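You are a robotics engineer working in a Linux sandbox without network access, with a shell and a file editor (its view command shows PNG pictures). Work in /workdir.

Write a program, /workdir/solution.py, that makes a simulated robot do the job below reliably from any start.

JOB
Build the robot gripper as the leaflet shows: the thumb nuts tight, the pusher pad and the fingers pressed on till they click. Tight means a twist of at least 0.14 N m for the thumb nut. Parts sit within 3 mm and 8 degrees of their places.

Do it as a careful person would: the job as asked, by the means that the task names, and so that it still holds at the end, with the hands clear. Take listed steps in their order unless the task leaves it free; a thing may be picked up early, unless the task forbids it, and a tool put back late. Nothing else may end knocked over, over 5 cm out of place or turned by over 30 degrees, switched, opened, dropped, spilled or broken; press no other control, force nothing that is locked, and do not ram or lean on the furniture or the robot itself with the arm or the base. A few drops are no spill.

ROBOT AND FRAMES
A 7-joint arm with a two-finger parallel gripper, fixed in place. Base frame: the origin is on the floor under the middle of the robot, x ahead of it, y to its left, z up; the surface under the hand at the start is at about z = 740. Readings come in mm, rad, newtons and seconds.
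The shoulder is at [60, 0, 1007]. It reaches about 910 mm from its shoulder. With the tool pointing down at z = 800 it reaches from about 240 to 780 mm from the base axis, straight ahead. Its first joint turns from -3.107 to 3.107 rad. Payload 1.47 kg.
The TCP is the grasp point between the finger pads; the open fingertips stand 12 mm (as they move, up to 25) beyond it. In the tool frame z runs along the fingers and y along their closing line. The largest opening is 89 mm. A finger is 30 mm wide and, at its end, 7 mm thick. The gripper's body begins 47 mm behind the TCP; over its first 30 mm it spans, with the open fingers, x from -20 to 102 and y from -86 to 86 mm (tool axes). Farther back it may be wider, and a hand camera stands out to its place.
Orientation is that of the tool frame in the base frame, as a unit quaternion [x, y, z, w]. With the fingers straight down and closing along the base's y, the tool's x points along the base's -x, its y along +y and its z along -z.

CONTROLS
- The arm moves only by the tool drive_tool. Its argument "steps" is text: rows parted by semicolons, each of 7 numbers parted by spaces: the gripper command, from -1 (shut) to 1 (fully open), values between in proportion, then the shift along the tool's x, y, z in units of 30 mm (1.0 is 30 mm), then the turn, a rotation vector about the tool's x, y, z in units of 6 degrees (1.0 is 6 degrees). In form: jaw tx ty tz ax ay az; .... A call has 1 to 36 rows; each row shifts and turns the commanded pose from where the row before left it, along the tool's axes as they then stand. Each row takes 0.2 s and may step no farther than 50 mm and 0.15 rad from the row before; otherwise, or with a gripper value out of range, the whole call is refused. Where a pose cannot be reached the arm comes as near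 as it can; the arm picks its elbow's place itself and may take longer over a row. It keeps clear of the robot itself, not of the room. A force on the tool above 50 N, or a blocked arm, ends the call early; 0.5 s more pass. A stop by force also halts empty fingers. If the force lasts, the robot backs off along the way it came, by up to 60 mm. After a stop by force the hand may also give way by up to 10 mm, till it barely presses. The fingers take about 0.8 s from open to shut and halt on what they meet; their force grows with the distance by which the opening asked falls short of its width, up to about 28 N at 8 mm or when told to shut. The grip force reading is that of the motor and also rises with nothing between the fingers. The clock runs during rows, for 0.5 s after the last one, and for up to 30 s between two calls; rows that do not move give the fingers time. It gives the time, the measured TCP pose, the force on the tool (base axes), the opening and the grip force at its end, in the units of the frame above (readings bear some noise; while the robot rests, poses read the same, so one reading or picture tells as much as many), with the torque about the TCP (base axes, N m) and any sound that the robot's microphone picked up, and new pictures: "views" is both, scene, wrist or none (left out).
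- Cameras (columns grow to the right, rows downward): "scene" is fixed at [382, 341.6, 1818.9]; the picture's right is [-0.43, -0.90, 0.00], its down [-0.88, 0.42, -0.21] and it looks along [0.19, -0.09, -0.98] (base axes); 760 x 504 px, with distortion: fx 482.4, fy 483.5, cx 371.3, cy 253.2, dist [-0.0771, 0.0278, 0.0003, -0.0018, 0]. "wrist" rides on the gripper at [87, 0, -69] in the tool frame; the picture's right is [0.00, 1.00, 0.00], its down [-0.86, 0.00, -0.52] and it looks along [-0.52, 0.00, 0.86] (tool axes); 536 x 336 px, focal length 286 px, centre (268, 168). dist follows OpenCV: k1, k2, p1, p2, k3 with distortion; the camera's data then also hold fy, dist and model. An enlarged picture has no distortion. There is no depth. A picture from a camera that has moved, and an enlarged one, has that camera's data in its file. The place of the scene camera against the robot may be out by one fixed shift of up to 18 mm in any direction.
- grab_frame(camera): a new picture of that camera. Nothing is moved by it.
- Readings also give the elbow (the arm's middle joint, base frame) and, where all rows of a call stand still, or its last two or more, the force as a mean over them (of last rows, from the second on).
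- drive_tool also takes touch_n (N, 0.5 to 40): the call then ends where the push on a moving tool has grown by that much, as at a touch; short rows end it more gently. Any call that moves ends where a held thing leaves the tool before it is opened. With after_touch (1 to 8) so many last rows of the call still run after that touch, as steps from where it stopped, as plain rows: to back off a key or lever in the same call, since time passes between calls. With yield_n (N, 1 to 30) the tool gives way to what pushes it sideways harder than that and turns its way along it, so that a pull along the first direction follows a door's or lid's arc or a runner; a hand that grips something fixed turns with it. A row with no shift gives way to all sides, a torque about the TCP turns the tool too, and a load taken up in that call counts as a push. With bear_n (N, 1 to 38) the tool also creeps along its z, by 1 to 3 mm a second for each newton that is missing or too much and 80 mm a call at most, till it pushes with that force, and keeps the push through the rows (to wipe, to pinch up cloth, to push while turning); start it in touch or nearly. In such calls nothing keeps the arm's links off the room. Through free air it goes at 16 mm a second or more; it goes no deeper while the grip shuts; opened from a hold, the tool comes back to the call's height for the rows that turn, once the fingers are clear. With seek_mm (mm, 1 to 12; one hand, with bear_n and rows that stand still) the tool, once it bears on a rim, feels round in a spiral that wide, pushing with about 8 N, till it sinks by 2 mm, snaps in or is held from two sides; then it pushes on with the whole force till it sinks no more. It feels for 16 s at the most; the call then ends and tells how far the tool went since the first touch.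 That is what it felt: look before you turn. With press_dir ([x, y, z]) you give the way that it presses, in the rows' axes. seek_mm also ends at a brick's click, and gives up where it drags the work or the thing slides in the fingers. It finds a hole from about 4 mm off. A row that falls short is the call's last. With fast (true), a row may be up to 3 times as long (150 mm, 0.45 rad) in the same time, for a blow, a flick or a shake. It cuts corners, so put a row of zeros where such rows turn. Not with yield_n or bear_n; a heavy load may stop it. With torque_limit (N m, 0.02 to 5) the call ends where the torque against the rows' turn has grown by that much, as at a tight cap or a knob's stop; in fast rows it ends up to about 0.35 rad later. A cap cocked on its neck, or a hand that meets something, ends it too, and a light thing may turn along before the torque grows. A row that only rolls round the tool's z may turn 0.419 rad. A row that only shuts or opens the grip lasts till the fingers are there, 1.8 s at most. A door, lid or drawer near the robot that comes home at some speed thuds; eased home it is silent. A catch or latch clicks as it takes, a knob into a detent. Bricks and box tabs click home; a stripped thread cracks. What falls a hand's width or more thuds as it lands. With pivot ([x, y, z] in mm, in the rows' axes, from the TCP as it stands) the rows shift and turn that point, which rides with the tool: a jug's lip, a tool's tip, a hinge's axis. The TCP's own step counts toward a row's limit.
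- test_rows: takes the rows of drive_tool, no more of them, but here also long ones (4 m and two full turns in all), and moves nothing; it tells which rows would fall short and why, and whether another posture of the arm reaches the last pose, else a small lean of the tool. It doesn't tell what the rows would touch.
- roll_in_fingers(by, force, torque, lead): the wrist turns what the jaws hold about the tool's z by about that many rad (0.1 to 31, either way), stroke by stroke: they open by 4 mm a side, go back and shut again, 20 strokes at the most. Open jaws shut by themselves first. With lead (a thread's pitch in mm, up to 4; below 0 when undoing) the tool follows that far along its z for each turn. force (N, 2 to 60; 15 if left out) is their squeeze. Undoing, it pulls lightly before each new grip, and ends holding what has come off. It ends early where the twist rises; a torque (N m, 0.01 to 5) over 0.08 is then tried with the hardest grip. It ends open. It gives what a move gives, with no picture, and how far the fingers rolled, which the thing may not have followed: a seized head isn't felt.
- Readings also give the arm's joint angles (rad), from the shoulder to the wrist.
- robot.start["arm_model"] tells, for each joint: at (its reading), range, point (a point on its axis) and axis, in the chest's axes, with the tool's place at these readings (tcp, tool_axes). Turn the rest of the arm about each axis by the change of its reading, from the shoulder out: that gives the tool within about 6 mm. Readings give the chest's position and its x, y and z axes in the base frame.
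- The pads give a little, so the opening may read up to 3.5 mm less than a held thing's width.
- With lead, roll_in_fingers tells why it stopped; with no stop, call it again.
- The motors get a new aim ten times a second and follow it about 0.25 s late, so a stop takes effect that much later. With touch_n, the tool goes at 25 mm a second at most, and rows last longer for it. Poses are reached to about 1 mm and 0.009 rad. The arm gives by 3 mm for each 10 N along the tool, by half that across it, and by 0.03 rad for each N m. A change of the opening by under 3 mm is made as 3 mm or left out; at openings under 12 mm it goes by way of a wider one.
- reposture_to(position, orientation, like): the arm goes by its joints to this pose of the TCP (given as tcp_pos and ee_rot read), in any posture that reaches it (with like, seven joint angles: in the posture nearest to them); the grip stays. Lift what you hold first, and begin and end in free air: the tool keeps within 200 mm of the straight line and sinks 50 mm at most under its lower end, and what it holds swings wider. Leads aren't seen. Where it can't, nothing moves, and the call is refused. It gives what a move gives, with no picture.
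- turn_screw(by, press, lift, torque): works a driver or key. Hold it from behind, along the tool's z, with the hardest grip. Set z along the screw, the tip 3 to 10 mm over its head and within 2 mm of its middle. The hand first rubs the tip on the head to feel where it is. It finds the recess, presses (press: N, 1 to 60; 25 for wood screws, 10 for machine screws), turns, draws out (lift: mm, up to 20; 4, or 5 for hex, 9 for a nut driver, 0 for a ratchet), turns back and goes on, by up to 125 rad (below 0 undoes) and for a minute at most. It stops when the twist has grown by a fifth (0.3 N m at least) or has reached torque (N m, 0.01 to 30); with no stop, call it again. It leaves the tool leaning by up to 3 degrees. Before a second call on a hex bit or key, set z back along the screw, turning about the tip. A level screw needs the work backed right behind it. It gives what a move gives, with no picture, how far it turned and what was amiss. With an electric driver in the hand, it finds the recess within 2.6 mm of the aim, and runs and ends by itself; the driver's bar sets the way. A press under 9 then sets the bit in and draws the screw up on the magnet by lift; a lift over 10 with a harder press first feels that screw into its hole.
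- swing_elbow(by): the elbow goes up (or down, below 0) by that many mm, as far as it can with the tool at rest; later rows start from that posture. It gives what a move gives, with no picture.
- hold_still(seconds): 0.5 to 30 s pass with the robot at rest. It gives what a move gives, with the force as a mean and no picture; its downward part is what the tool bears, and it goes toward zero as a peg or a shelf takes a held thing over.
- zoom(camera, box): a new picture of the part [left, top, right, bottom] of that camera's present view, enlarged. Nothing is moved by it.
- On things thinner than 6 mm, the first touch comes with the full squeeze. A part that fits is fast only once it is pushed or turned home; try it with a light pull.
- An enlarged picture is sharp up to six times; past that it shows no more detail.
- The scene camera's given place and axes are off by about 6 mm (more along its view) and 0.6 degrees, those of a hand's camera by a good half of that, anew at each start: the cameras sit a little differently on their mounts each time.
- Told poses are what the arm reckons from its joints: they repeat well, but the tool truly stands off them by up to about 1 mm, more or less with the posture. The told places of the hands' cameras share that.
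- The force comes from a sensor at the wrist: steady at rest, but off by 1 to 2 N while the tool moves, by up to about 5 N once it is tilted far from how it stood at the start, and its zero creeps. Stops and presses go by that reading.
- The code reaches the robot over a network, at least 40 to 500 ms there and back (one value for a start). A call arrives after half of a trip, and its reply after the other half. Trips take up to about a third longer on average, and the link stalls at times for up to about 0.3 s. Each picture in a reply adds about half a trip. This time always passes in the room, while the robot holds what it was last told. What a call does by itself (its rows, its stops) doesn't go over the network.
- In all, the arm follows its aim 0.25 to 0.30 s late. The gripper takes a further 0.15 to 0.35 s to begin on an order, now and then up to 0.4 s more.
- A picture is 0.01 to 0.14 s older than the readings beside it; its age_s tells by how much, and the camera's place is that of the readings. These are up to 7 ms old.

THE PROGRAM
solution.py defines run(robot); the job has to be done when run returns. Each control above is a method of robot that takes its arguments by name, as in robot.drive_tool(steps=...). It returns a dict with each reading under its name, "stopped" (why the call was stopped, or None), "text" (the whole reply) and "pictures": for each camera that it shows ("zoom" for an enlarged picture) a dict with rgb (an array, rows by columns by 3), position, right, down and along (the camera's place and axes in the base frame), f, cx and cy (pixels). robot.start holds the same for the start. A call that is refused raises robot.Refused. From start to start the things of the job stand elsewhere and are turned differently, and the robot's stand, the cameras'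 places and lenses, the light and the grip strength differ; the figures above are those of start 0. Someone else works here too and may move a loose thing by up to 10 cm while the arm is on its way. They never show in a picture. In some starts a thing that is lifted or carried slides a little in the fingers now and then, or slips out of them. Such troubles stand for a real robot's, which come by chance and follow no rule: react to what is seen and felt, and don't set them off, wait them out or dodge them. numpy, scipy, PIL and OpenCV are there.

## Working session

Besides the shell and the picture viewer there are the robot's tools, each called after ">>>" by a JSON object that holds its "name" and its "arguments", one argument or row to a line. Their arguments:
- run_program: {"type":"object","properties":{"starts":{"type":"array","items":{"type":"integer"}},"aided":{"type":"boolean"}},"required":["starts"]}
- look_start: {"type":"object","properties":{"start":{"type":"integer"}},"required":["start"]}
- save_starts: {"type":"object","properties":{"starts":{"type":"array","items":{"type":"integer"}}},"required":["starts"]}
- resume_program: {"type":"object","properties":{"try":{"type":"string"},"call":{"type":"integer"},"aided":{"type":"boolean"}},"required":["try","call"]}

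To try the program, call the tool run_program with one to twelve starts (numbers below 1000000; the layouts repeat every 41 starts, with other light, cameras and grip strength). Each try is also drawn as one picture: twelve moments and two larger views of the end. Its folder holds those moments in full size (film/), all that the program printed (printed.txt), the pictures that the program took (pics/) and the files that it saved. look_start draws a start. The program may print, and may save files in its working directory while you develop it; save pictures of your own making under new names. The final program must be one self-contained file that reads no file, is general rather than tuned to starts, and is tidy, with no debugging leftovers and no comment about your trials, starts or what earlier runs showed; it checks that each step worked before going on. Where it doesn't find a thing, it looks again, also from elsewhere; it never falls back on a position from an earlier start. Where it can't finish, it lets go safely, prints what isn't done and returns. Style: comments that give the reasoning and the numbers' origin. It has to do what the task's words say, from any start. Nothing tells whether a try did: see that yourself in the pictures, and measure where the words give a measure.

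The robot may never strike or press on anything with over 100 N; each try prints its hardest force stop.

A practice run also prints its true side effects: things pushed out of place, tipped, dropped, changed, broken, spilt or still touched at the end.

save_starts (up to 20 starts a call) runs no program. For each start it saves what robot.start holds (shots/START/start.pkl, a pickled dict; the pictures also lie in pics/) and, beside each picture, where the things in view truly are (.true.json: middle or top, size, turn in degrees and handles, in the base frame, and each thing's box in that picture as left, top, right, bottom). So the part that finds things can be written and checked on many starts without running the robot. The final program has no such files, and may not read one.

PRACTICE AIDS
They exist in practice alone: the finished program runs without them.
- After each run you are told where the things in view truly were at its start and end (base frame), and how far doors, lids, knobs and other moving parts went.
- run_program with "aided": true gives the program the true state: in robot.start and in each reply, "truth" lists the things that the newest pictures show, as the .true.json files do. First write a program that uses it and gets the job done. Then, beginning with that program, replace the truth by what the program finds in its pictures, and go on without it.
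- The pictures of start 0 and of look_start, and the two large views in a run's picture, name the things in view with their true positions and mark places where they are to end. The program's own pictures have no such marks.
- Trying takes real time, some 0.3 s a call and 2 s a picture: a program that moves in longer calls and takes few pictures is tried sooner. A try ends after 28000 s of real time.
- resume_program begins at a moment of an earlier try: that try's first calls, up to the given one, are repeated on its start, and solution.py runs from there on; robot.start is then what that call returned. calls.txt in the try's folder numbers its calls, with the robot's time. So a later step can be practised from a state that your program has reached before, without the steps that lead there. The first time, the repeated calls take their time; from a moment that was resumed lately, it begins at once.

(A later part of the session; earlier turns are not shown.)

```bash
cd /workdir && head -c 29000 src/d_job.py
```

```text
# ----------------------------------------------------------------------- job

@dataclass(eq=False)
class Step:
    kind: Kind
    host: Kind              # what it goes on ...
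    host_place: np.ndarray  # ... and where that is in the body's frame
    seat: np.ndarray        # the part's place in the host's frame
    lead_in: float          # height above the seat at which it can first touch something
    guided: float           # below this height it has found its way in, and may be pushed firmly
    rest: float             # height at which it is let go
    done: bool = False

    @property
    def place(self):
        return self.host_place @ self.seat


def leaflet():
    """The leaflet's steps in its order; the places and heights follow from the parts' sizes.

    The spring and the cover are let go early, inside their guides, and slide the rest of the way: the fingertips
    would meet the bore's rim and the jaws' ribs. A nut rests on its thread, the pad and a finger on their catches."""
    thirds = [pose(yaw=yaw) for yaw in (0, 120, 240)]
    piston = Step(PISTON, BODY, pose(), pose((0, 0, 26)), 38, 20, 0)
    jaws = [Step(JAW, BODY, pose(), third @ pose((35.9, 0, 48)), 16, 13, 0) for third in thirds]
    fingers = [Step(FINGER, JAW, jaw.place, pose((5, 0, 30)), 8, 7, 1.5) for jaw in jaws]
    return [Step(SPRING, BODY, pose(), pose((0, 0, 24)), 40, 0, 17),
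            piston,
            *jaws,
            Step(COVER, BODY, pose(), pose((0, 0, 64)), 34, 0, 4.5),
            *(Step(NUT, STUD, third @ pose((-45, 0, 64)), pose((0, 0, 8)), 9, 0, 6) for third in thirds),
            Step(PAD, PISTON, piston.place, pose((0, 0, 63)), 9, 7, 1.5),
            *fingers,
            *(Step(SLEEVE, FINGER, finger.place, pose((-7, 0, 16.1)), 21, 18, 0) for finger in fingers)]


# A survey covers the bench within the arm's reach with tiles of about 380 x 240 mm that overlap by a third.
TILES = ((430, (42, 6, -30)), (575, (-32, -7, 19, 45)), (715, (42, 19, -4, -27)))   # radius from the shoulder, bearings
TILE_BOX = (100, 0, 436, 210)       # the part of the picture above the open fingers
HIGH = 1000.0       # with the TCP here the hand may lean and turn freely above the finished gripper (z = 855)
BOARD = 20.0        # thickness of the boards on which the parts are laid out
PLAY = 9.0          # the fingers open this much wider than a part: clear of it, but not into its neighbours
AJAR = 60.0         # opened so far, the fingers hide nothing that is under the TCP
# Where a part doesn't go in, it is tried this far aside (tool x, y). The fits leave 0.4 to 0.9 mm of play,
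# and the pictures tell less along the tool's x, which the camera sees at a slant.
SIDE_STEPS = ((0, 0), (0.9, 0), (-0.9, 0), (0, 0.6), (0, -0.6), (0.9, 0.6), (-0.9, -0.6), (0.9, -0.6), (-0.9, 0.6))
# The job asks for a twist of 0.14 N m, and the reading is good to 0.015. A nut is turned till it reads SNUG;
# where the pads slide before that, TIGHT will do.
TIGHT, SNUG = 0.17, 0.21
TRIES = 10          # for each step: enough for a few slips, and for pulling a part clear and standing it up


class Job:
    def __init__(self, robot):
        self.robot, self.arm = robot, Arm(robot)
        self.steps = leaflet()
        self.table = 740.0          # as the task gives it, till it is measured
        self.body = None
        self.calibrated = False
        self.first, self.tiles = [], []     # the views of the first survey and of the last
        self.leads, self.emptied = {}, []   # what the last survey shows, and the places emptied since
        self.held = None                    # the held part in the tool's frame
        self.origins = []                   # (kind, pose) for each part that the fingers went for or moved
        self.missed = []                    # poses at which they didn't get it

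    # ---- finding

    def overlook(self, radius, azimuth):
        """Leaning by 20 degrees, the hand has its camera look almost straight down, from 420 mm above the bench."""
        self.arm.go(hand(SHOULDER + apply(pose(yaw=azimuth), (min(radius, 720) - 58, 0, 58)), azimuth, 20))

    def overlook_at(self, T):
        self.arm.rise(HIGH)
        self.arm.set_opening(FULLY_OPEN)
        self.overlook(apart(T, pose(SHOULDER)), bearing(T))

    def survey(self, shift=0):
        """Takes the tiles; shifted ones lie between the others, so that a thing is seen from elsewhere."""
        self.arm.rise(HIGH)
        self.arm.unwind(hand(SHOULDER + apply(pose(yaw=20), (380, 0, 58)), 20, 20))
        self.arm.set_opening(FULLY_OPEN)
        self.tiles, self.leads, self.emptied = [], {}, []
        for radius, azimuths in TILES:
            for azimuth in azimuths:
                self.overlook(radius - 6 * abs(shift), azimuth + shift)
                self.tiles.append(self.arm.photo(TILE_BOX))
        self.first = self.first or self.tiles

    def shape_of(self, kind):
        return self.assembly() if kind is BODY else kind.shape

    def sightings(self, kind, level):
        """Those of the last survey, one for each place (no two parts' middles are within 15 mm). The sure ones
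        come first, and of them the nearest to the body, so that a part isn't carried over its fellows."""
        if (kind, level) not in self.leads:
            found = [s for tile in self.tiles for s in tile.search(kind, self.shape_of(kind), self.table + level)]
            found = [s for s in found if s is best_of(o for o in found if apart(o.pose, s.pose) < 15)]
            self.leads[kind, level] = sorted((s for s in found if s.support > LIKELY), key=lambda s: (
                max(SURE - s.support, 0), -s.support if kind is BODY else apart(s.pose, self.body)))
        return self.leads[kind, level]

    def examine(self, kind, T, margin):
        """(view, sighting) of a thing that a survey has placed at T, which it does to about 5 mm.
        From that far, one on the bench looks much like one on a board, so the lower level is tried as well."""
        view = self.arm.photo_of(kind.box(T), margin)
        sigma = (3, 3, 0 if self.calibrated else 0.7, 0, 0, 5)
        drops = (0, BOARD) if T[2, 3] > self.table + BOARD - 1 else (0,)
        screens = [] if kind is BODY else [(BODY.shape, self.body)]
        return view, best_of(view.locate(kind, self.shape_of(kind), raised(W, -drop), 8, sigma, screens)
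                             for W in kind.look_alikes(T) for drop in drops)

    def loose_ones(self, kind):
        """Poses at which the last survey shows one on a board or on the bench; a doubtful one gets a closer look."""
        for level in (0,) if kind is BODY else (BOARD, 0):
            for T, support in self.sightings(kind, level):
                fitted = kind is not BODY and apart(T, self.body) < BODY.radius + 8
                if fitted or any(apart(T, E) < 15 for E in self.emptied):
                    continue
                T = raised(T, self.table + level - T[2, 3])
                if support < SURE:
                    self.overlook_at(T)
                    T, support = self.examine(kind, T, 12)[1]
                if support > (LIKELY if kind is BODY else CLEAR):       # the body is never touched on this alone
                    yield T

    def candidates(self, kind):
        """Goes through the survey at hand and then, for as long as the caller asks, three new ones.
        If none will do, what is left is a fallen part that the hand couldn't get near or get a good look at."""
        yield from self.loose_ones(kind)
        hemmed_in = []
        for shift in (0, 10, -10):
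            self.survey(shift)
            if kind.fallen and self.origins and not shift:
                hemmed_in = self.check_strays(kind)
            yield from self.loose_ones(kind)
            if kind is COVER:
                yield from self.propped_up(kind)
        if hemmed_in:
            self.pull_clear(*max(hemmed_in, key=lambda reading: reading[2])[:2])

    def calibrate(self, body):
        """Measures the body's pose, the bench's height and the camera's error together. Seen from one place
        they can't be told apart, but the camera's error turns and leans with the hand."""
        arm, views, matches = self.arm, [], []
        x = np.zeros(12)        # the nudges of the camera and of the body
        # The camera is told to about 3 mm and 0.4 degrees, worse along its view; the body stands level.
        sigma = (3, 3, 6, 0.4, 0.4, 0.4, 10, 10, 1.5, 0.1, 0.1, 5)
        for turn, lean in ((0, 30), (0, 0), (110, 0), (-110, 0)):
            now = body @ nudge(x[6:])
            arm.go(hand(apply(now, (0, 0, 64)), bearing(body) + turn, lean) @ pose((5, 0, -105)))
            view = arm.photo_of(apply(now, around(BODY.radius, 64)), 12)
            seen = view.locate(BODY, BODY.shape, now, 12, (10, 10, 6, 0, 0, 5))
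            seen = view.fit(BODY.shape, seen.pose, (3, 3, 3, 1, 1, 1))
            if seen.support < CLEAR:
                raise Setback("the body isn't where it was seen")
            views.append(view)
            matches.append(view.match(BODY.shape, seen.pose, 2.5))
            for scale in (50, 10, 2, 0.7, 0.5):
                x = solve(matches, lambda x: [(v, inv(v.told @ nudge(x[:6])) @ body @ nudge(x[6:])) for v in views],
                          sigma, x, scale)
            arm.correction = nudge(x[:6])
        body = body @ nudge(x[6:])
        for view in views:
            view.camera = view.told @ arm.correction
            if view.support(BODY.shape, body) < 0.2:       # one pose has to suit all four views, however loosely
                arm.correction = np.eye(4)
                raise Setback("the body was moved between two views")
        self.body, self.table, self.calibrated = pose(body[:3, 3], yaw_of(body)), body[2, 3], True
        self.leads = {}
        for tile in self.tiles:
            tile.camera = tile.told @ arm.correction

    def find_body(self):
        for T in self.candidates(BODY):
            try:
                if self.calibrated:
                    self.body = T
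                    self.stand_over(raised(T, 64))
                    self.see_assembly()
                else:
                    self.calibrate(T)
                return
            except Setback:
                self.body = None
        raise DeadEnd("the body wasn't found")

    # ---- the assembly so far

    def assembly(self):
        shape = Shape().include(BODY.shape, pose())
        for step in self.steps:
            if step.done and step.kind is not SPRING:
                shape.include(fitted_cover_shape() if step.kind is COVER else step.kind.shape, step.place)
        return shape

    def top(self):
        return self.table + max([BODY.height] + [s.place[2, 3] + s.kind.height for s in self.steps if s.done])

    def travel(self, goal, floor=None):
        """To the goal; on the way the TCP stays above floor, or so high that the fingertips clear the assembly
        by 20 mm."""
        floor = floor or self.top() + 45
        self.arm.go(lifted(self.arm.aim, floor), lifted(goal, floor), goal)
        if norm(self.arm.at[:3, 3] - goal[:3, 3]) > 5:
            raise Setback("the arm fell short of its goal")

    def stand_over(self, T):
        """With empty fingers above a place on the assembly, so high that the camera has the whole top in view."""
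        self.arm.set_opening(AJAR)
        self.travel(hand((*T[:2, 3], max(self.top() + 60, T[2, 3] + 90)), bearing(T)))

    def in_the_way(self):
        return [(self.arm.load.shape, self.arm.at @ self.held)] if self.arm.load else []

    def see_assembly(self):
        """Measures the body's pose anew: it stands loose, and slides under about 7 N."""
        view = self.arm.photo_of(apply(self.body, around(BODY.radius, 66)), 3)
        body = pose((*self.body[:2, 3], self.table), yaw_of(self.body))
        seen = view.locate(BODY, self.assembly(), body, 5, (2, 2, 0.3, 0, 0, 2), self.in_the_way())
        if seen.support < CHANCE:
            self.body = None
            raise Setback("the body isn't where it was")
        self.body = seen.pose

    def see_on_assembly(self, kind, T, sigma):
        view = self.arm.photo_of(kind.box(T), 5)
        others = [(s.kind.shape, self.body @ s.place) for s in self.steps if s.done and s.kind not in (kind, SPRING)]
        if kind is not STUD:
            others.append((BODY.shape, self.body))
        return view.locate(kind, kind.shape, T, 3, sigma, self.in_the_way() + others)

    def seat_of(self, step):
        """The step's seat as the pictures show it now. The hosts have about 1 mm of play, so each is looked at."""
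        self.see_assembly()
        host = self.body @ step.host_place
        if step.host is not BODY:
            seen = self.see_on_assembly(step.host, host, (1, 1, 0.3, 0, 0, 1))
            if seen.support > LIKELY:
                host = seen.pose
        return host @ step.seat

    def sits(self, kind, T, slack=3):
        """Whether the part is seen at T, within slack in height. The job allows 3 mm and 8 degrees. Sideways
        the fits hold a part closer than that, and the bound only has to take in the picture's own error."""
        seen = self.see_on_assembly(kind, T, (1 if kind is JAW else 0.5, 0.5, 2, 0, 0, 2))     # a jaw can slide
        off = twist(inv(T) @ seen.pose)
        return seen.support > LIKELY and norm(off[:2]) < 3.5 and abs(off[2]) < slack and abs(off[5]) < 5

    def is_on(self, kind, seat):
        """Whether the part is on its seat, if not yet fast: a nut may stand anywhere on its 6 mm of thread,
        and the pad and a finger stand 1.5 mm proud till they click."""
        if kind is NUT:
            return self.sits(kind, raised(seat, 4), 6)
        return self.sits(kind, seat, 4.5 if kind in (PAD, FINGER) else 3)

    # ---- taking a part

    def plan(self, step, T, view=None):
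        """(tool pose at the part, the part's pose in the tool, its turn on the seat), or None if out of reach.

        The hand leans no more than its reach needs. Of the grips that are left it takes the one with the least
        turn of the wrist, unless the view shows something where the fingers would come down."""
        kind, seat = step.kind, self.body @ step.place
        turns = [pose(yaw=yaw) for yaw in np.arange(0, 360, kind.period or 360)]
        for lean in np.arange(0, 41, 5):
            options = []
            for side, tilt in grid((0, 180), (lean, -lean) if kind.period == 360 else lean):
                # Leaning fingers (15 mm to each side) hold the part nearer their low corner, so that it dips less.
                shift = -7 * np.clip(tilt / 10, -1, 1)
                height = max(kind.tips, kind.floor + (15 - abs(shift)) * np.sin(np.radians(lean)))
                grip = (hand((kind.middle, 0, height), side + 90 * (kind is COVER), tilt)
                        @ pose((-shift, 0, -tip_reach(kind.width))))
                turn = min(turns, key=lambda turn: abs(wrist_turn(seat @ turn @ grip)))
                place = seat @ turn @ grip
                if kind.period:
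                    picks = [T @ other @ grip for other in turns]
                else:
                    picks = [pose(T[:3, 3], bearing(T) - side + yaw) @ grip for yaw in span(90, 30)]
                for pick in picks:
                    if all(map(in_reach, (pick, raised(pick, 30), place, raised(place, 80)))):
                        cost = max(abs(wrist_turn(pick)), abs(wrist_turn(place))) + 0.1 * abs(wrist_turn(pick))
                        if view and not kind.period and kind is not PISTON:     # the piston is held high up
                            # Shadows make up to 4 % of clutter; 10 % more outweighs any turn.
                            cost += 2000 * max(0.0, view.clutter(kind, T, pick) - 0.04)
                        options.append((cost, pick, inv(grip), turn))
            if options:
                return min(options, key=lambda option: option[0])[1:]
        return None

    def approach(self, kind, T, pick):
        """Takes a close look at the part from 70 mm short of the grip, where the fingers clear the tallest part.
        For a round one, which can be gripped any way round, the view takes in the ground about it."""
        self.arm.set_opening(kind.width + PLAY)
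        self.travel(pick @ pose((0, 0, -70)))
        return self.examine(kind, T, 12 if kind.period else 24)

    def take(self, kind, pick, held):
        """Comes down on a part, grips it and lifts it clear. 5 N is a touch: the force reads 2 N off in motion."""
        arm = self.arm
        if abs(wrist_turn(pick) - wrist_turn(arm.aim)) > 20:
            arm.go(pick @ pose((0, 0, -70)))
        if arm.go(pick @ pose((0, 0, -30)), pick, step=10, touch_n=5):
            arm.grip(0)
            if arm.grips(kind):
                arm.load = kind
                # The pads centre and square the part; the rest of the arm's miss stays in the grip.
                self.held = nudge(twist(inv(arm.at) @ pick) * (1, 0, 1, 0, 1, 0)) @ held
                arm.go(raised(pick, 30), step=15)       # straight up, as the spring stands over a dowel
                return
            arm.grip(kind.width + PLAY)
        self.missed.append(pick @ held)
        arm.go(pick @ pose((0, 0, -70)))
        raise Setback(f"the fingers didn't get the {kind.name}")

    def pick_up(self, kind, pick, held):
        """Takes a loose part. If that has failed in this place before, something is likely in the fingers' way."""
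        T = pick @ held
        self.origins.append((kind, T))
        if kind is not COVER and any(apart(T, P) < 10 for P in self.missed):
            self.pull_clear(kind, T)
        self.take(kind, pick, held)

    def fetch(self, step):
        """Finds the step's part and lifts it. Returns how it is to be turned on its seat."""
        kind = step.kind
        for T in self.candidates(kind):
            if plan := self.plan(step, T):
                view, (T, support) = self.approach(kind, T, plan[0])
                if support > LIKELY and (plan := self.plan(step, T, view)):
                    pick, held, turn = plan
                    self.pick_up(kind, pick, held)
                    self.emptied.append(T)
                    return turn
        raise DeadEnd(f"no {kind.name} was found within reach")

    def let_go(self):
        arm, kind = self.arm, self.arm.load
        arm.go(arm.at)      # takes the load off, so that the hand doesn't spring forward
        arm.load = None
        arm.grip(kind.width + (3 if kind is COVER else PLAY))   # beside the cover's boss stand the jaws' pins
        arm.go(raised(arm.aim, 25), step=12)

    def put_back(self):
        """Sets the held part down at its origin or, if the arm doesn't get there, on what is under it."""
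        arm, origin = self.arm, self.origins[-1][1]
        goal = origin @ inv(self.held)
        with suppress(Setback):
            self.travel(raised(goal, 15), self.top() + 25 + goal[2, 3] - origin[2, 3])
        if arm.load:
            arm.sink(raised(arm.aim, self.table + 15 - arm.aim[2, 3]), 5, 2)      # so deep, it is sure to touch
            self.let_go()

    # ---- parts that have fallen

    def propped_up(self, kind):
        """The cover is so wide that it tends to come down with one side on another part or on a board's edge.
        On something 16 to 20 mm high it slants by about 12 degrees, and its middle is raised by 10 mm."""
        free = (3, 3, 5, 4, 4, 5)
        found = [tile.locate(kind, kind.shape, T @ nudge((0, 0, 0, *slant)), 8, free)
                 for tile, level in itertools.product(self.tiles, (BOARD, 0))
                 for T, _ in tile.search(kind, kind.shape, self.table + level + 10, 1)
                 for slant in around(12, 0)[::2] if apart(T, self.body) > BODY.radius + 8]
        if found and (seen := best_of(found)).support > SURE:
            self.overlook_at(seen.pose)
            yield self.arm.photo_of(kind.box(seen.pose), 8).locate(kind, kind.shape, seen.pose, 4, free).pose

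    def ways(self):
        """Points on the ways along which parts have been carried, at the boards' level."""
        points = np.vstack([np.linspace(T[:2, 3], self.body[:2, 3]) for _, T in self.origins])
        return np.c_[points, np.full(len(points), self.table + BOARD)]

    def strays(self, kind):
        """Where such parts were taken from, and where something has turned up since the first survey beside
        a way to the body; a part that falls from that height bounces or rolls up to about 120 mm."""
        leads, places = [pose(T[:3, 3]) for other, T in self.origins[::-1] if other in (kind, *kind.fallen)], []
        for before, tile in zip(self.first, self.tiles):
            for T in map(pose, tile.changes(before, self.table + BOARD + 10)):
                # The assembly and its shadow change, too.
                clear = apart(T, self.body) > 90 and tile.sees([T[:3, 3]], [(self.assembly(), self.body)])[0]
                if clear and norm(self.ways() - T[:3, 3], axis=1).min() < 120:
                    leads.append(T)
        for T in leads:
            if all(apart(T, P) > 30 for P in places):       # one close look takes in 30 mm to each side
                places.append(T)
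        return places

    def check_strays(self, kind):
        """Looks closely at each stray, and stands it up if it looks more like a fallen part than an upright one.
        Returns the clear readings for which that didn't come about."""
        levels, left = (self.table + BOARD, self.table), []
        for T in self.strays(kind):
            self.overlook_at(T)
            view = self.arm.photo_of(apply(T, around(kind.height / 2 + 30, 0)), 0)
            upright = [(other, s) for other in {step.kind for step in self.steps if not step.done} for z in levels
                       for s in view.search(other, other.shape, z, 2)]
            for way, W, support in view.readings(kind, T, levels)[:3]:
                rivals = [s.support for other, s in upright if apart(s.pose, W) < other.radius + 12]
                if lies(way, support, LIKELY, *rivals):
                    W = pose((*W[:2, 3], min(levels, key=lambda z: abs(z - W[2, 3]))), yaw_of(W))
                    if near := self.lean_towards(way, W):
                        self.stand_up(kind, way, *near)
                    if support > CLEAR:
                        left.append((way, W, support))
        return left

    def faces_body(self, T):
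        """Whether the assembly is on the camera's side of T; there the hand stands out by 102 mm, and low down."""
        return (inv(T) @ self.body)[0, 3] > 0

    def swing_over(self, T):
        """High above T, in a posture that leaves the joints room for an unusual turn or lean."""
        self.arm.rise(HIGH)
        self.arm.unwind(raised(T, HIGH - 40 - T[2, 3]))

    def lean_towards(self, way, guess):
        """Brings the fingers 70 mm short of a lying part. Returns its pose and the grip, unless there is no way.
        The hand leans forward to take it, so that it needn't lie flat to set it down."""
        arm = self.arm
        poses = sorted((guess @ pose(yaw=yaw) for yaw in np.arange(0, 360, way.period or 45)),
                       key=lambda T: (self.faces_body(T), abs(wrist_turn(T @ hand((0, 0, 0), 0)))))
        for lean, T in itertools.product((20, 10), poses):
            height = 2 + 15 * np.sin(np.radians(lean))      # the fingers' low corners stay 2 mm above the ground
            grip = hand((way.middle, 0, height), 0, -lean) @ pose((0, 0, -tip_reach(way.width)))
            short = T @ grip @ pose((0, 0, -70))
            if in_reach(T @ grip):
                with suppress(Setback):
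                    self.swing_over(short)
                    arm.set_opening(way.width + PLAY)
                    if arm.go(short, touch_n=8) and norm(arm.at[:3, 3] - short[:3, 3]) < 5:
                        return T, grip
        return None

    def stand_up(self, kind, way, guess, grip):
        """If a close look bears out that the part lies that way, takes it and tips it up."""
        view, (T, support) = self.examine(way, guess, 12 if way.period else 24)
        upright = view.locate(kind, kind.shape, raised(guess, T[2, 3] - guess[2, 3]), 8, (3, 3, 0, 0, 0, 5))
        # Were it on another level than is thought, it would seem shifted from this slant.
        if lies(way, support, CLEAR, upright.support) and apart(T, guess) < 4:
            self.pick_up(way, T @ grip, inv(grip))
            self.tip_up(way, T, grip)
            if self.arm.load:
                self.set_aside(way)
            raise Setback(f"a {way.name} had to be stood up")

    def tip_up(self, kind, T, grip):
        """Sets the held part down at T, tipped up by 75 degrees; from there it settles on its underside."""
        def outwards(P):
            return abs(bearing(P) - bearing(self.body))

        arm, tipped = self.arm, pose(pitch=-75)
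        lowest = apply(tipped, [*kind.shape.points, apply(grip, (-15, 0, tip_reach(kind.width)))])[:, 2].min()
        puts = [pose(T[:3, 3] - (0, 0, lowest), bearing(T) + yaw) @ tipped @ grip for yaw in span(100, 20)]
        # Laid so flat, the wrist trails far behind the part. The room isn't known, so it has to stay on the
        # body's side, over ground that the arm has already crossed.
        puts = [P for P in puts if in_reach(P) and outwards(P @ pose((0, 0, -WRIST_BACK))) < outwards(T) + 10]
        for put in sorted(puts, key=lambda put: abs(stretch(put) - 480)):       # the elbow half bent, if it can be
            if arm.load:
                with suppress(Setback):
                    self.swing_over(put)
                    arm.sink(raised(put, 100), 10, 10)
                    arm.sink(raised(put, -3), 4, 3)
                    if arm.at[2, 3] < put[2, 3] + 4:    # else the hand has met something this way round
                        self.let_go()

    def pull_clear(self, kind, T):
        """Gets a part away from what it has come to rest against. Any grip will do for that, so the fingers come
        straight down at each of six headings, those with least under them first, till they find room beside it."""
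        arm, options, self.missed = self.arm, [], []
        self.overlook_at(T)
        view = arm.photo_of(kind.box(T), 25)
        for yaw, shift in grid(np.arange(0, 360, 30), (0, -10, 10)):
            ground = pose((*T[:2, 3], self.table), yaw_of(T) + yaw)
            low, high = bounds(apply(inv(ground) @ T, kind.shape.points))
            (x, y, _), width = (low + high) / 2, high[1] - low[1]
            pick = ground @ hand((x + shift, y, 3 + tip_reach(0)), 0)
            if in_reach(pick) and not self.faces_body(pick) and width + PLAY < FULLY_OPEN:
                # A narrow grip holds best, and one off the middle worst: 20 mm count as 4 % of clutter.
                options.append((view.clutter(replace(kind, width=width), T, pick) + (width + abs(shift)) / 500,
                                width, pick))
        for _, width, pick in sorted(options, key=lambda option: option[0]):
            arm.set_opening(width + PLAY)
            self.travel(lifted(pick, self.top() + 45))
            level = pick if arm.sink(pick, 5, 10) else raised(pick, BOARD)      # the part may be on a board
            if arm.at[2, 3] < level[2, 3] + 2:
                arm.go(level)
                arm.grip(0)
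                if arm.opening > 8:         # the thinnest place on any part, a finger's post, is 10 mm thick
                    arm.load = replace(kind, width=arm.opening + 1)
                    self.held = inv(level) @ pose((*T[:2, 3], self.table), yaw_of(T))
                    arm.go(raised(level, 30), step=15)
                    self.set_aside(kind)
                    break
        raise Setback(f"the {kind.name} is too close to something")

    def set_aside(self, kind):
        """Makes the barest spot near the ways the held part's origin, to which it is put back. It has to be clear of
        the body's foot, and within 580 mm of the shoulder for the hand to lean forward there."""
        spots = np.vstack([self.ways() + shift for shift in grid(span(40, 40), span(40, 40), 0)])
        too_near = norm(spots[:, :2] - self.body[:2, 3], axis=1) < 140
        too_far = np.maximum(norm(spots[:, :2] - SHOULDER[:2], axis=1) - 580, 0) / 500
        spot = spots[(np.max([tile.room(spots) for tile in self.tiles], 0) - too_near - too_far).argmax()]
        # It is turned so that the wrist has room, now and at the next grip.
        T = min((pose(spot, yaw) for yaw in range(0, 360, 15)), key=lambda T: (
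            self.faces_body(T), max(abs(wrist_turn(T @ grip)) for grip in (inv(self.held), hand((0, 0, 0), 0)))))
        self.origins.append((kind, T))

    # ---- putting a part on

    def see_held(self, doubt):
        """Measures how the part lies in the fingers. Between the pads it can only slide and swing, and the
        cover turn. One picture tells depth to abou
```

```bash
cd /workdir && tail -c +29001 src/d_job.py
```

```text
t 1 mm only, so unless there is doubt a shift is put down
        to the likeliest cause, a slide down the fingers by up to 8 mm."""
        def look(T, trials, sigma):
            T = view.scan(kind.shape, T, trials, 0.6, axes=pads)
            return view.fit(kind.shape, T, sigma, 1.2, axes=pads)

        kind = self.arm.load
        view = self.arm.photo_of(kind.box(self.arm.at @ self.held), 8)
        T, pads, turns = view.tool @ self.held, view.tool @ pose((0, 0, 15)), kind is COVER
        seen = look(T, grid(0, span(0.6, 0.6), np.arange(-1.2, 8, 0.4), 0, 0, span(6 * turns, 0.5)),
                    (0.08, 0.3, 0.25, 0, 0.2, turns))
        if (doubt or seen.support < CLEAR) and kind is not SPRING:      # a freer fit would take one coil for another
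            slides = grid(span(6, 0.6), 0, np.arange(-4.2, 9, 0.6), 0, 0, span(6 * turns, 1))
            other = best_of(look(pads @ pose(pitch=swing) @ inv(pads) @ T, slides, (1, 0.3, 1, 0, 1, turns))
                            for swing in span(24, 3))
            if other.support > seen.support + (0 if doubt else 0.15):   # the freer fit always gains a little
                seen = other
        if seen.support < CHANCE:
            raise Setback(f"the {kind.name} isn't seen in the fingers")
        self.held = inv(view.tool) @ seen.pose

    def insert(self, step, goal):
        """Lowers the held part towards the tool pose goal. Returns whether it went in."""
        arm = self.arm
        # Aiming 3.5 mm too deep makes a light push, by the arm's give. Not where the fingertips would touch.
        deepest = step.rest - (0 if step.kind in (SPRING, COVER) else 3.5)
        for side_step in SIDE_STEPS:
            aim = pose(apply(pose(yaw=heading_of(goal)), (*side_step, 0))) @ goal
            arm.go(raised(aim, step.lead_in + 8), raised(aim, step.lead_in + 3))
            # Gently at first: a part that stands on a rim swings in the fingers under about 10 N.
            arm.sink(raised(aim, deepest), 6, 2)
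            if step.rest + 1.2 < arm.at[2, 3] - aim[2, 3] < step.guided:
                arm.sink(raised(aim, deepest - 3), 16, 2)
            if arm.at[2, 3] - aim[2, 3] < step.rest + 2.3:      # on a rim it stands 3 mm higher at least
                return True
            arm.go(raised(aim, step.lead_in + 8))
        return False

    def bring(self, step):
        """Fetches the part and leaves it on its seat, which is returned. Part and seat are measured from one
        place, 25 mm above the assembly, so that the errors of the arm and the camera largely cancel."""
        kind, arm = step.kind, self.arm
        turn = self.fetch(step)
        for doubt in (False, True, True):
            seat = self.body @ step.place @ turn
            hover = raised(seat, self.top() + 25 - seat[2, 3]) @ inv(self.held)
            if kind is COVER:       # held right above the body it would hide it
                hover = pose(apply(pose(yaw=heading_of(hover)), (-90, 0, 0))) @ hover
            self.travel(hover, hover[2, 3])
            self.see_held(doubt)
            seat = self.seat_of(step)
            goal = seat @ turn @ inv(self.held)
            arm.go(raised(goal, self.top() + 25 - seat[2, 3]))
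            if self.insert(step, goal):
                left = arm.at
                self.let_go()
                opening = arm.opening
                arm.set_opening(AJAR)
                arm.go(raised(goal, 55))
                if self.is_on(kind, seat) or arm.clicked:       # what has clicked home mustn't be pulled
                    return seat
                arm.set_opening(opening)        # most likely it stands cocked where it was left: off again
                self.take(kind, left, self.held)
                arm.go(raised(left, step.lead_in + 30))
        raise Setback(f"the {kind.name} doesn't go in")

    # ---- making it fast

    def press_home(self, kind, T):
        """Presses on the part's top with shut fingers, harder each time, till it clicks."""
        arm = self.arm
        top = hand(apply(T, (-7 * (kind is FINGER), 0, kind.height + tip_reach(0))), heading_of(arm.aim))
        # A finger's post stands 7 mm off its middle and is 37 mm high: only a push that slants outwards
        # bears on both pins alike.
        slant = 0.15 * T[:3, 0] * (kind is FINGER)
        # The arm gives by 1 mm for about 1.6 N, so the depths below make 20 to 38 N; push fits need up to 30.
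        # As it gives, the hand would drift away from the shoulder by 0.3 mm for each mm, so it aims inwards.
        way = apply(pose(yaw=bearing(top)), (-0.3, 0, -1)) + slant
        arm.set_opening(0)
        arm.go(raised(top, 30), raised(top, 3), step=8)
        for depth in (13, 17, 21, 24):
            if not arm.clicked:
                unloaded = np.array(arm.reading["ft_force"])
                arm.sink(pose(depth * way) @ top, 38, 1.5)
                force = np.array(arm.reading["ft_force"]) - unloaded
                if force[2] > 10:   # next time gives way to most of what was felt sideways, beyond the slant
                    way[:2] += 0.75 * (force[:2] / force[2] + slant[:2])
                arm.go(raised(top, 3), step=6)
        arm.go(raised(top, 20))
        arm.set_opening(AJAR)
        arm.go(raised(top, 45))
        if not arm.clicked:
            raise Setback(f"the {kind.name} didn't click")

    def stroke(self):
        """Turns the nut between the fingers by up to 250 degrees. Returns the most twist that it bore at rest."""
        arm, twists = self.arm, [0.0]
        unloaded = arm.reading["ft_torque"][2]
        arm.grip(0)
        if arm.grips(NUT) and not arm.go(arm.aim @ pose(yaw=250), torque_limit=0.1):    # running free takes 0.02 N m
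            # In motion the twist reads too high, so the rest goes by steps of 3 degrees, each 0.04 N m at most.
            # The pads may first slide round the knurl by 45 degrees till they bite.
            while twists[-1] < SNUG and len(twists) < 30 and wrist_turn(arm.aim) > -155:
                arm.drive([arm.aim @ pose(yaw=3)])
                twists.append(arm.reading["ft_torque"][2] - unloaded)
        return max(twists)

    def tighten(self, T):
        """Turns the nut down to its seat T; its 6 mm of thread take nine strokes. Between them the fingers open
        less than roll_in_fingers would open them, as their corners then brush the cover's boss."""
        arm, loose, most = self.arm, NUT.width + 5.5, 0.0
        # The fingertips stay at one height, 8 mm up, and the knurl (4 to 14 mm up) slides down between the pads.
        grip = hand(apply(T, (0, 0, 8 + tip_reach(NUT.width))), bearing(T))
        wound = grip @ pose(yaw=-125)
        arm.set_opening(loose)
        arm.go(raised(wound, 25))
        if arm.go(wound, step=5, touch_n=5):
            for _ in range(12):
                most = max(most, self.stroke())
                arm.grip(loose)
                if most >= SNUG:
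                    break
                arm.go(wound)
        arm.go(raised(arm.aim, 60))
        arm.set_opening(AJAR)
        arm.unwind(raised(grip, 58))
        if most < TIGHT:
            raise Setback(f"the {NUT.name} didn't get tight")
        print(f"A {NUT.name} is tight at {most:.2f} N m.")

    # ---- the steps

    def attempt(self, step, again):
        """Does what is left of the step, and checks each part of it in a picture."""
        kind, seat = step.kind, None
        if self.body is None:
            self.find_body()
        if again:       # the part may be on its seat already, where it hides its host
            self.stand_over(self.body @ step.place)
            self.see_assembly()
            seat = self.body @ step.place
        if seat is None or not self.is_on(kind, seat):
            self.arm.clicked = False
            seat = self.bring(step)
        if kind is NUT:
            self.tighten(seat)
        elif kind in (PAD, FINGER) and not self.arm.clicked:
            self.press_home(kind, seat)
        if kind in (NUT, PAD, FINGER) and not self.sits(kind, seat):
            raise Setback(f"the {kind.name} isn't home")

    def complete(self, step):
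        for again in range(TRIES):
            try:
                self.attempt(step, again)
                step.done = True
                return
            except Setback as setback:
                print(f"Setback: {setback}.")
                self.tiles, self.leads = [], {}     # things may have moved
                if self.arm.load:
                    with suppress(Setback):
                        self.put_back()
        raise DeadEnd(f"the {step.kind.name} couldn't be fitted")


def run(robot):
    job = Job(robot)
    try:
        for step in job.steps:
            job.complete(step)
        print("The gripper is built.")
    except DeadEnd as reason:       # the fingers are empty by then
        print(f"Stopped: {reason}. Not done:", ", ".join(step.kind.name for step in job.steps if not step.done))
    with suppress(Setback):
        job.arm.rise(HIGH)
```

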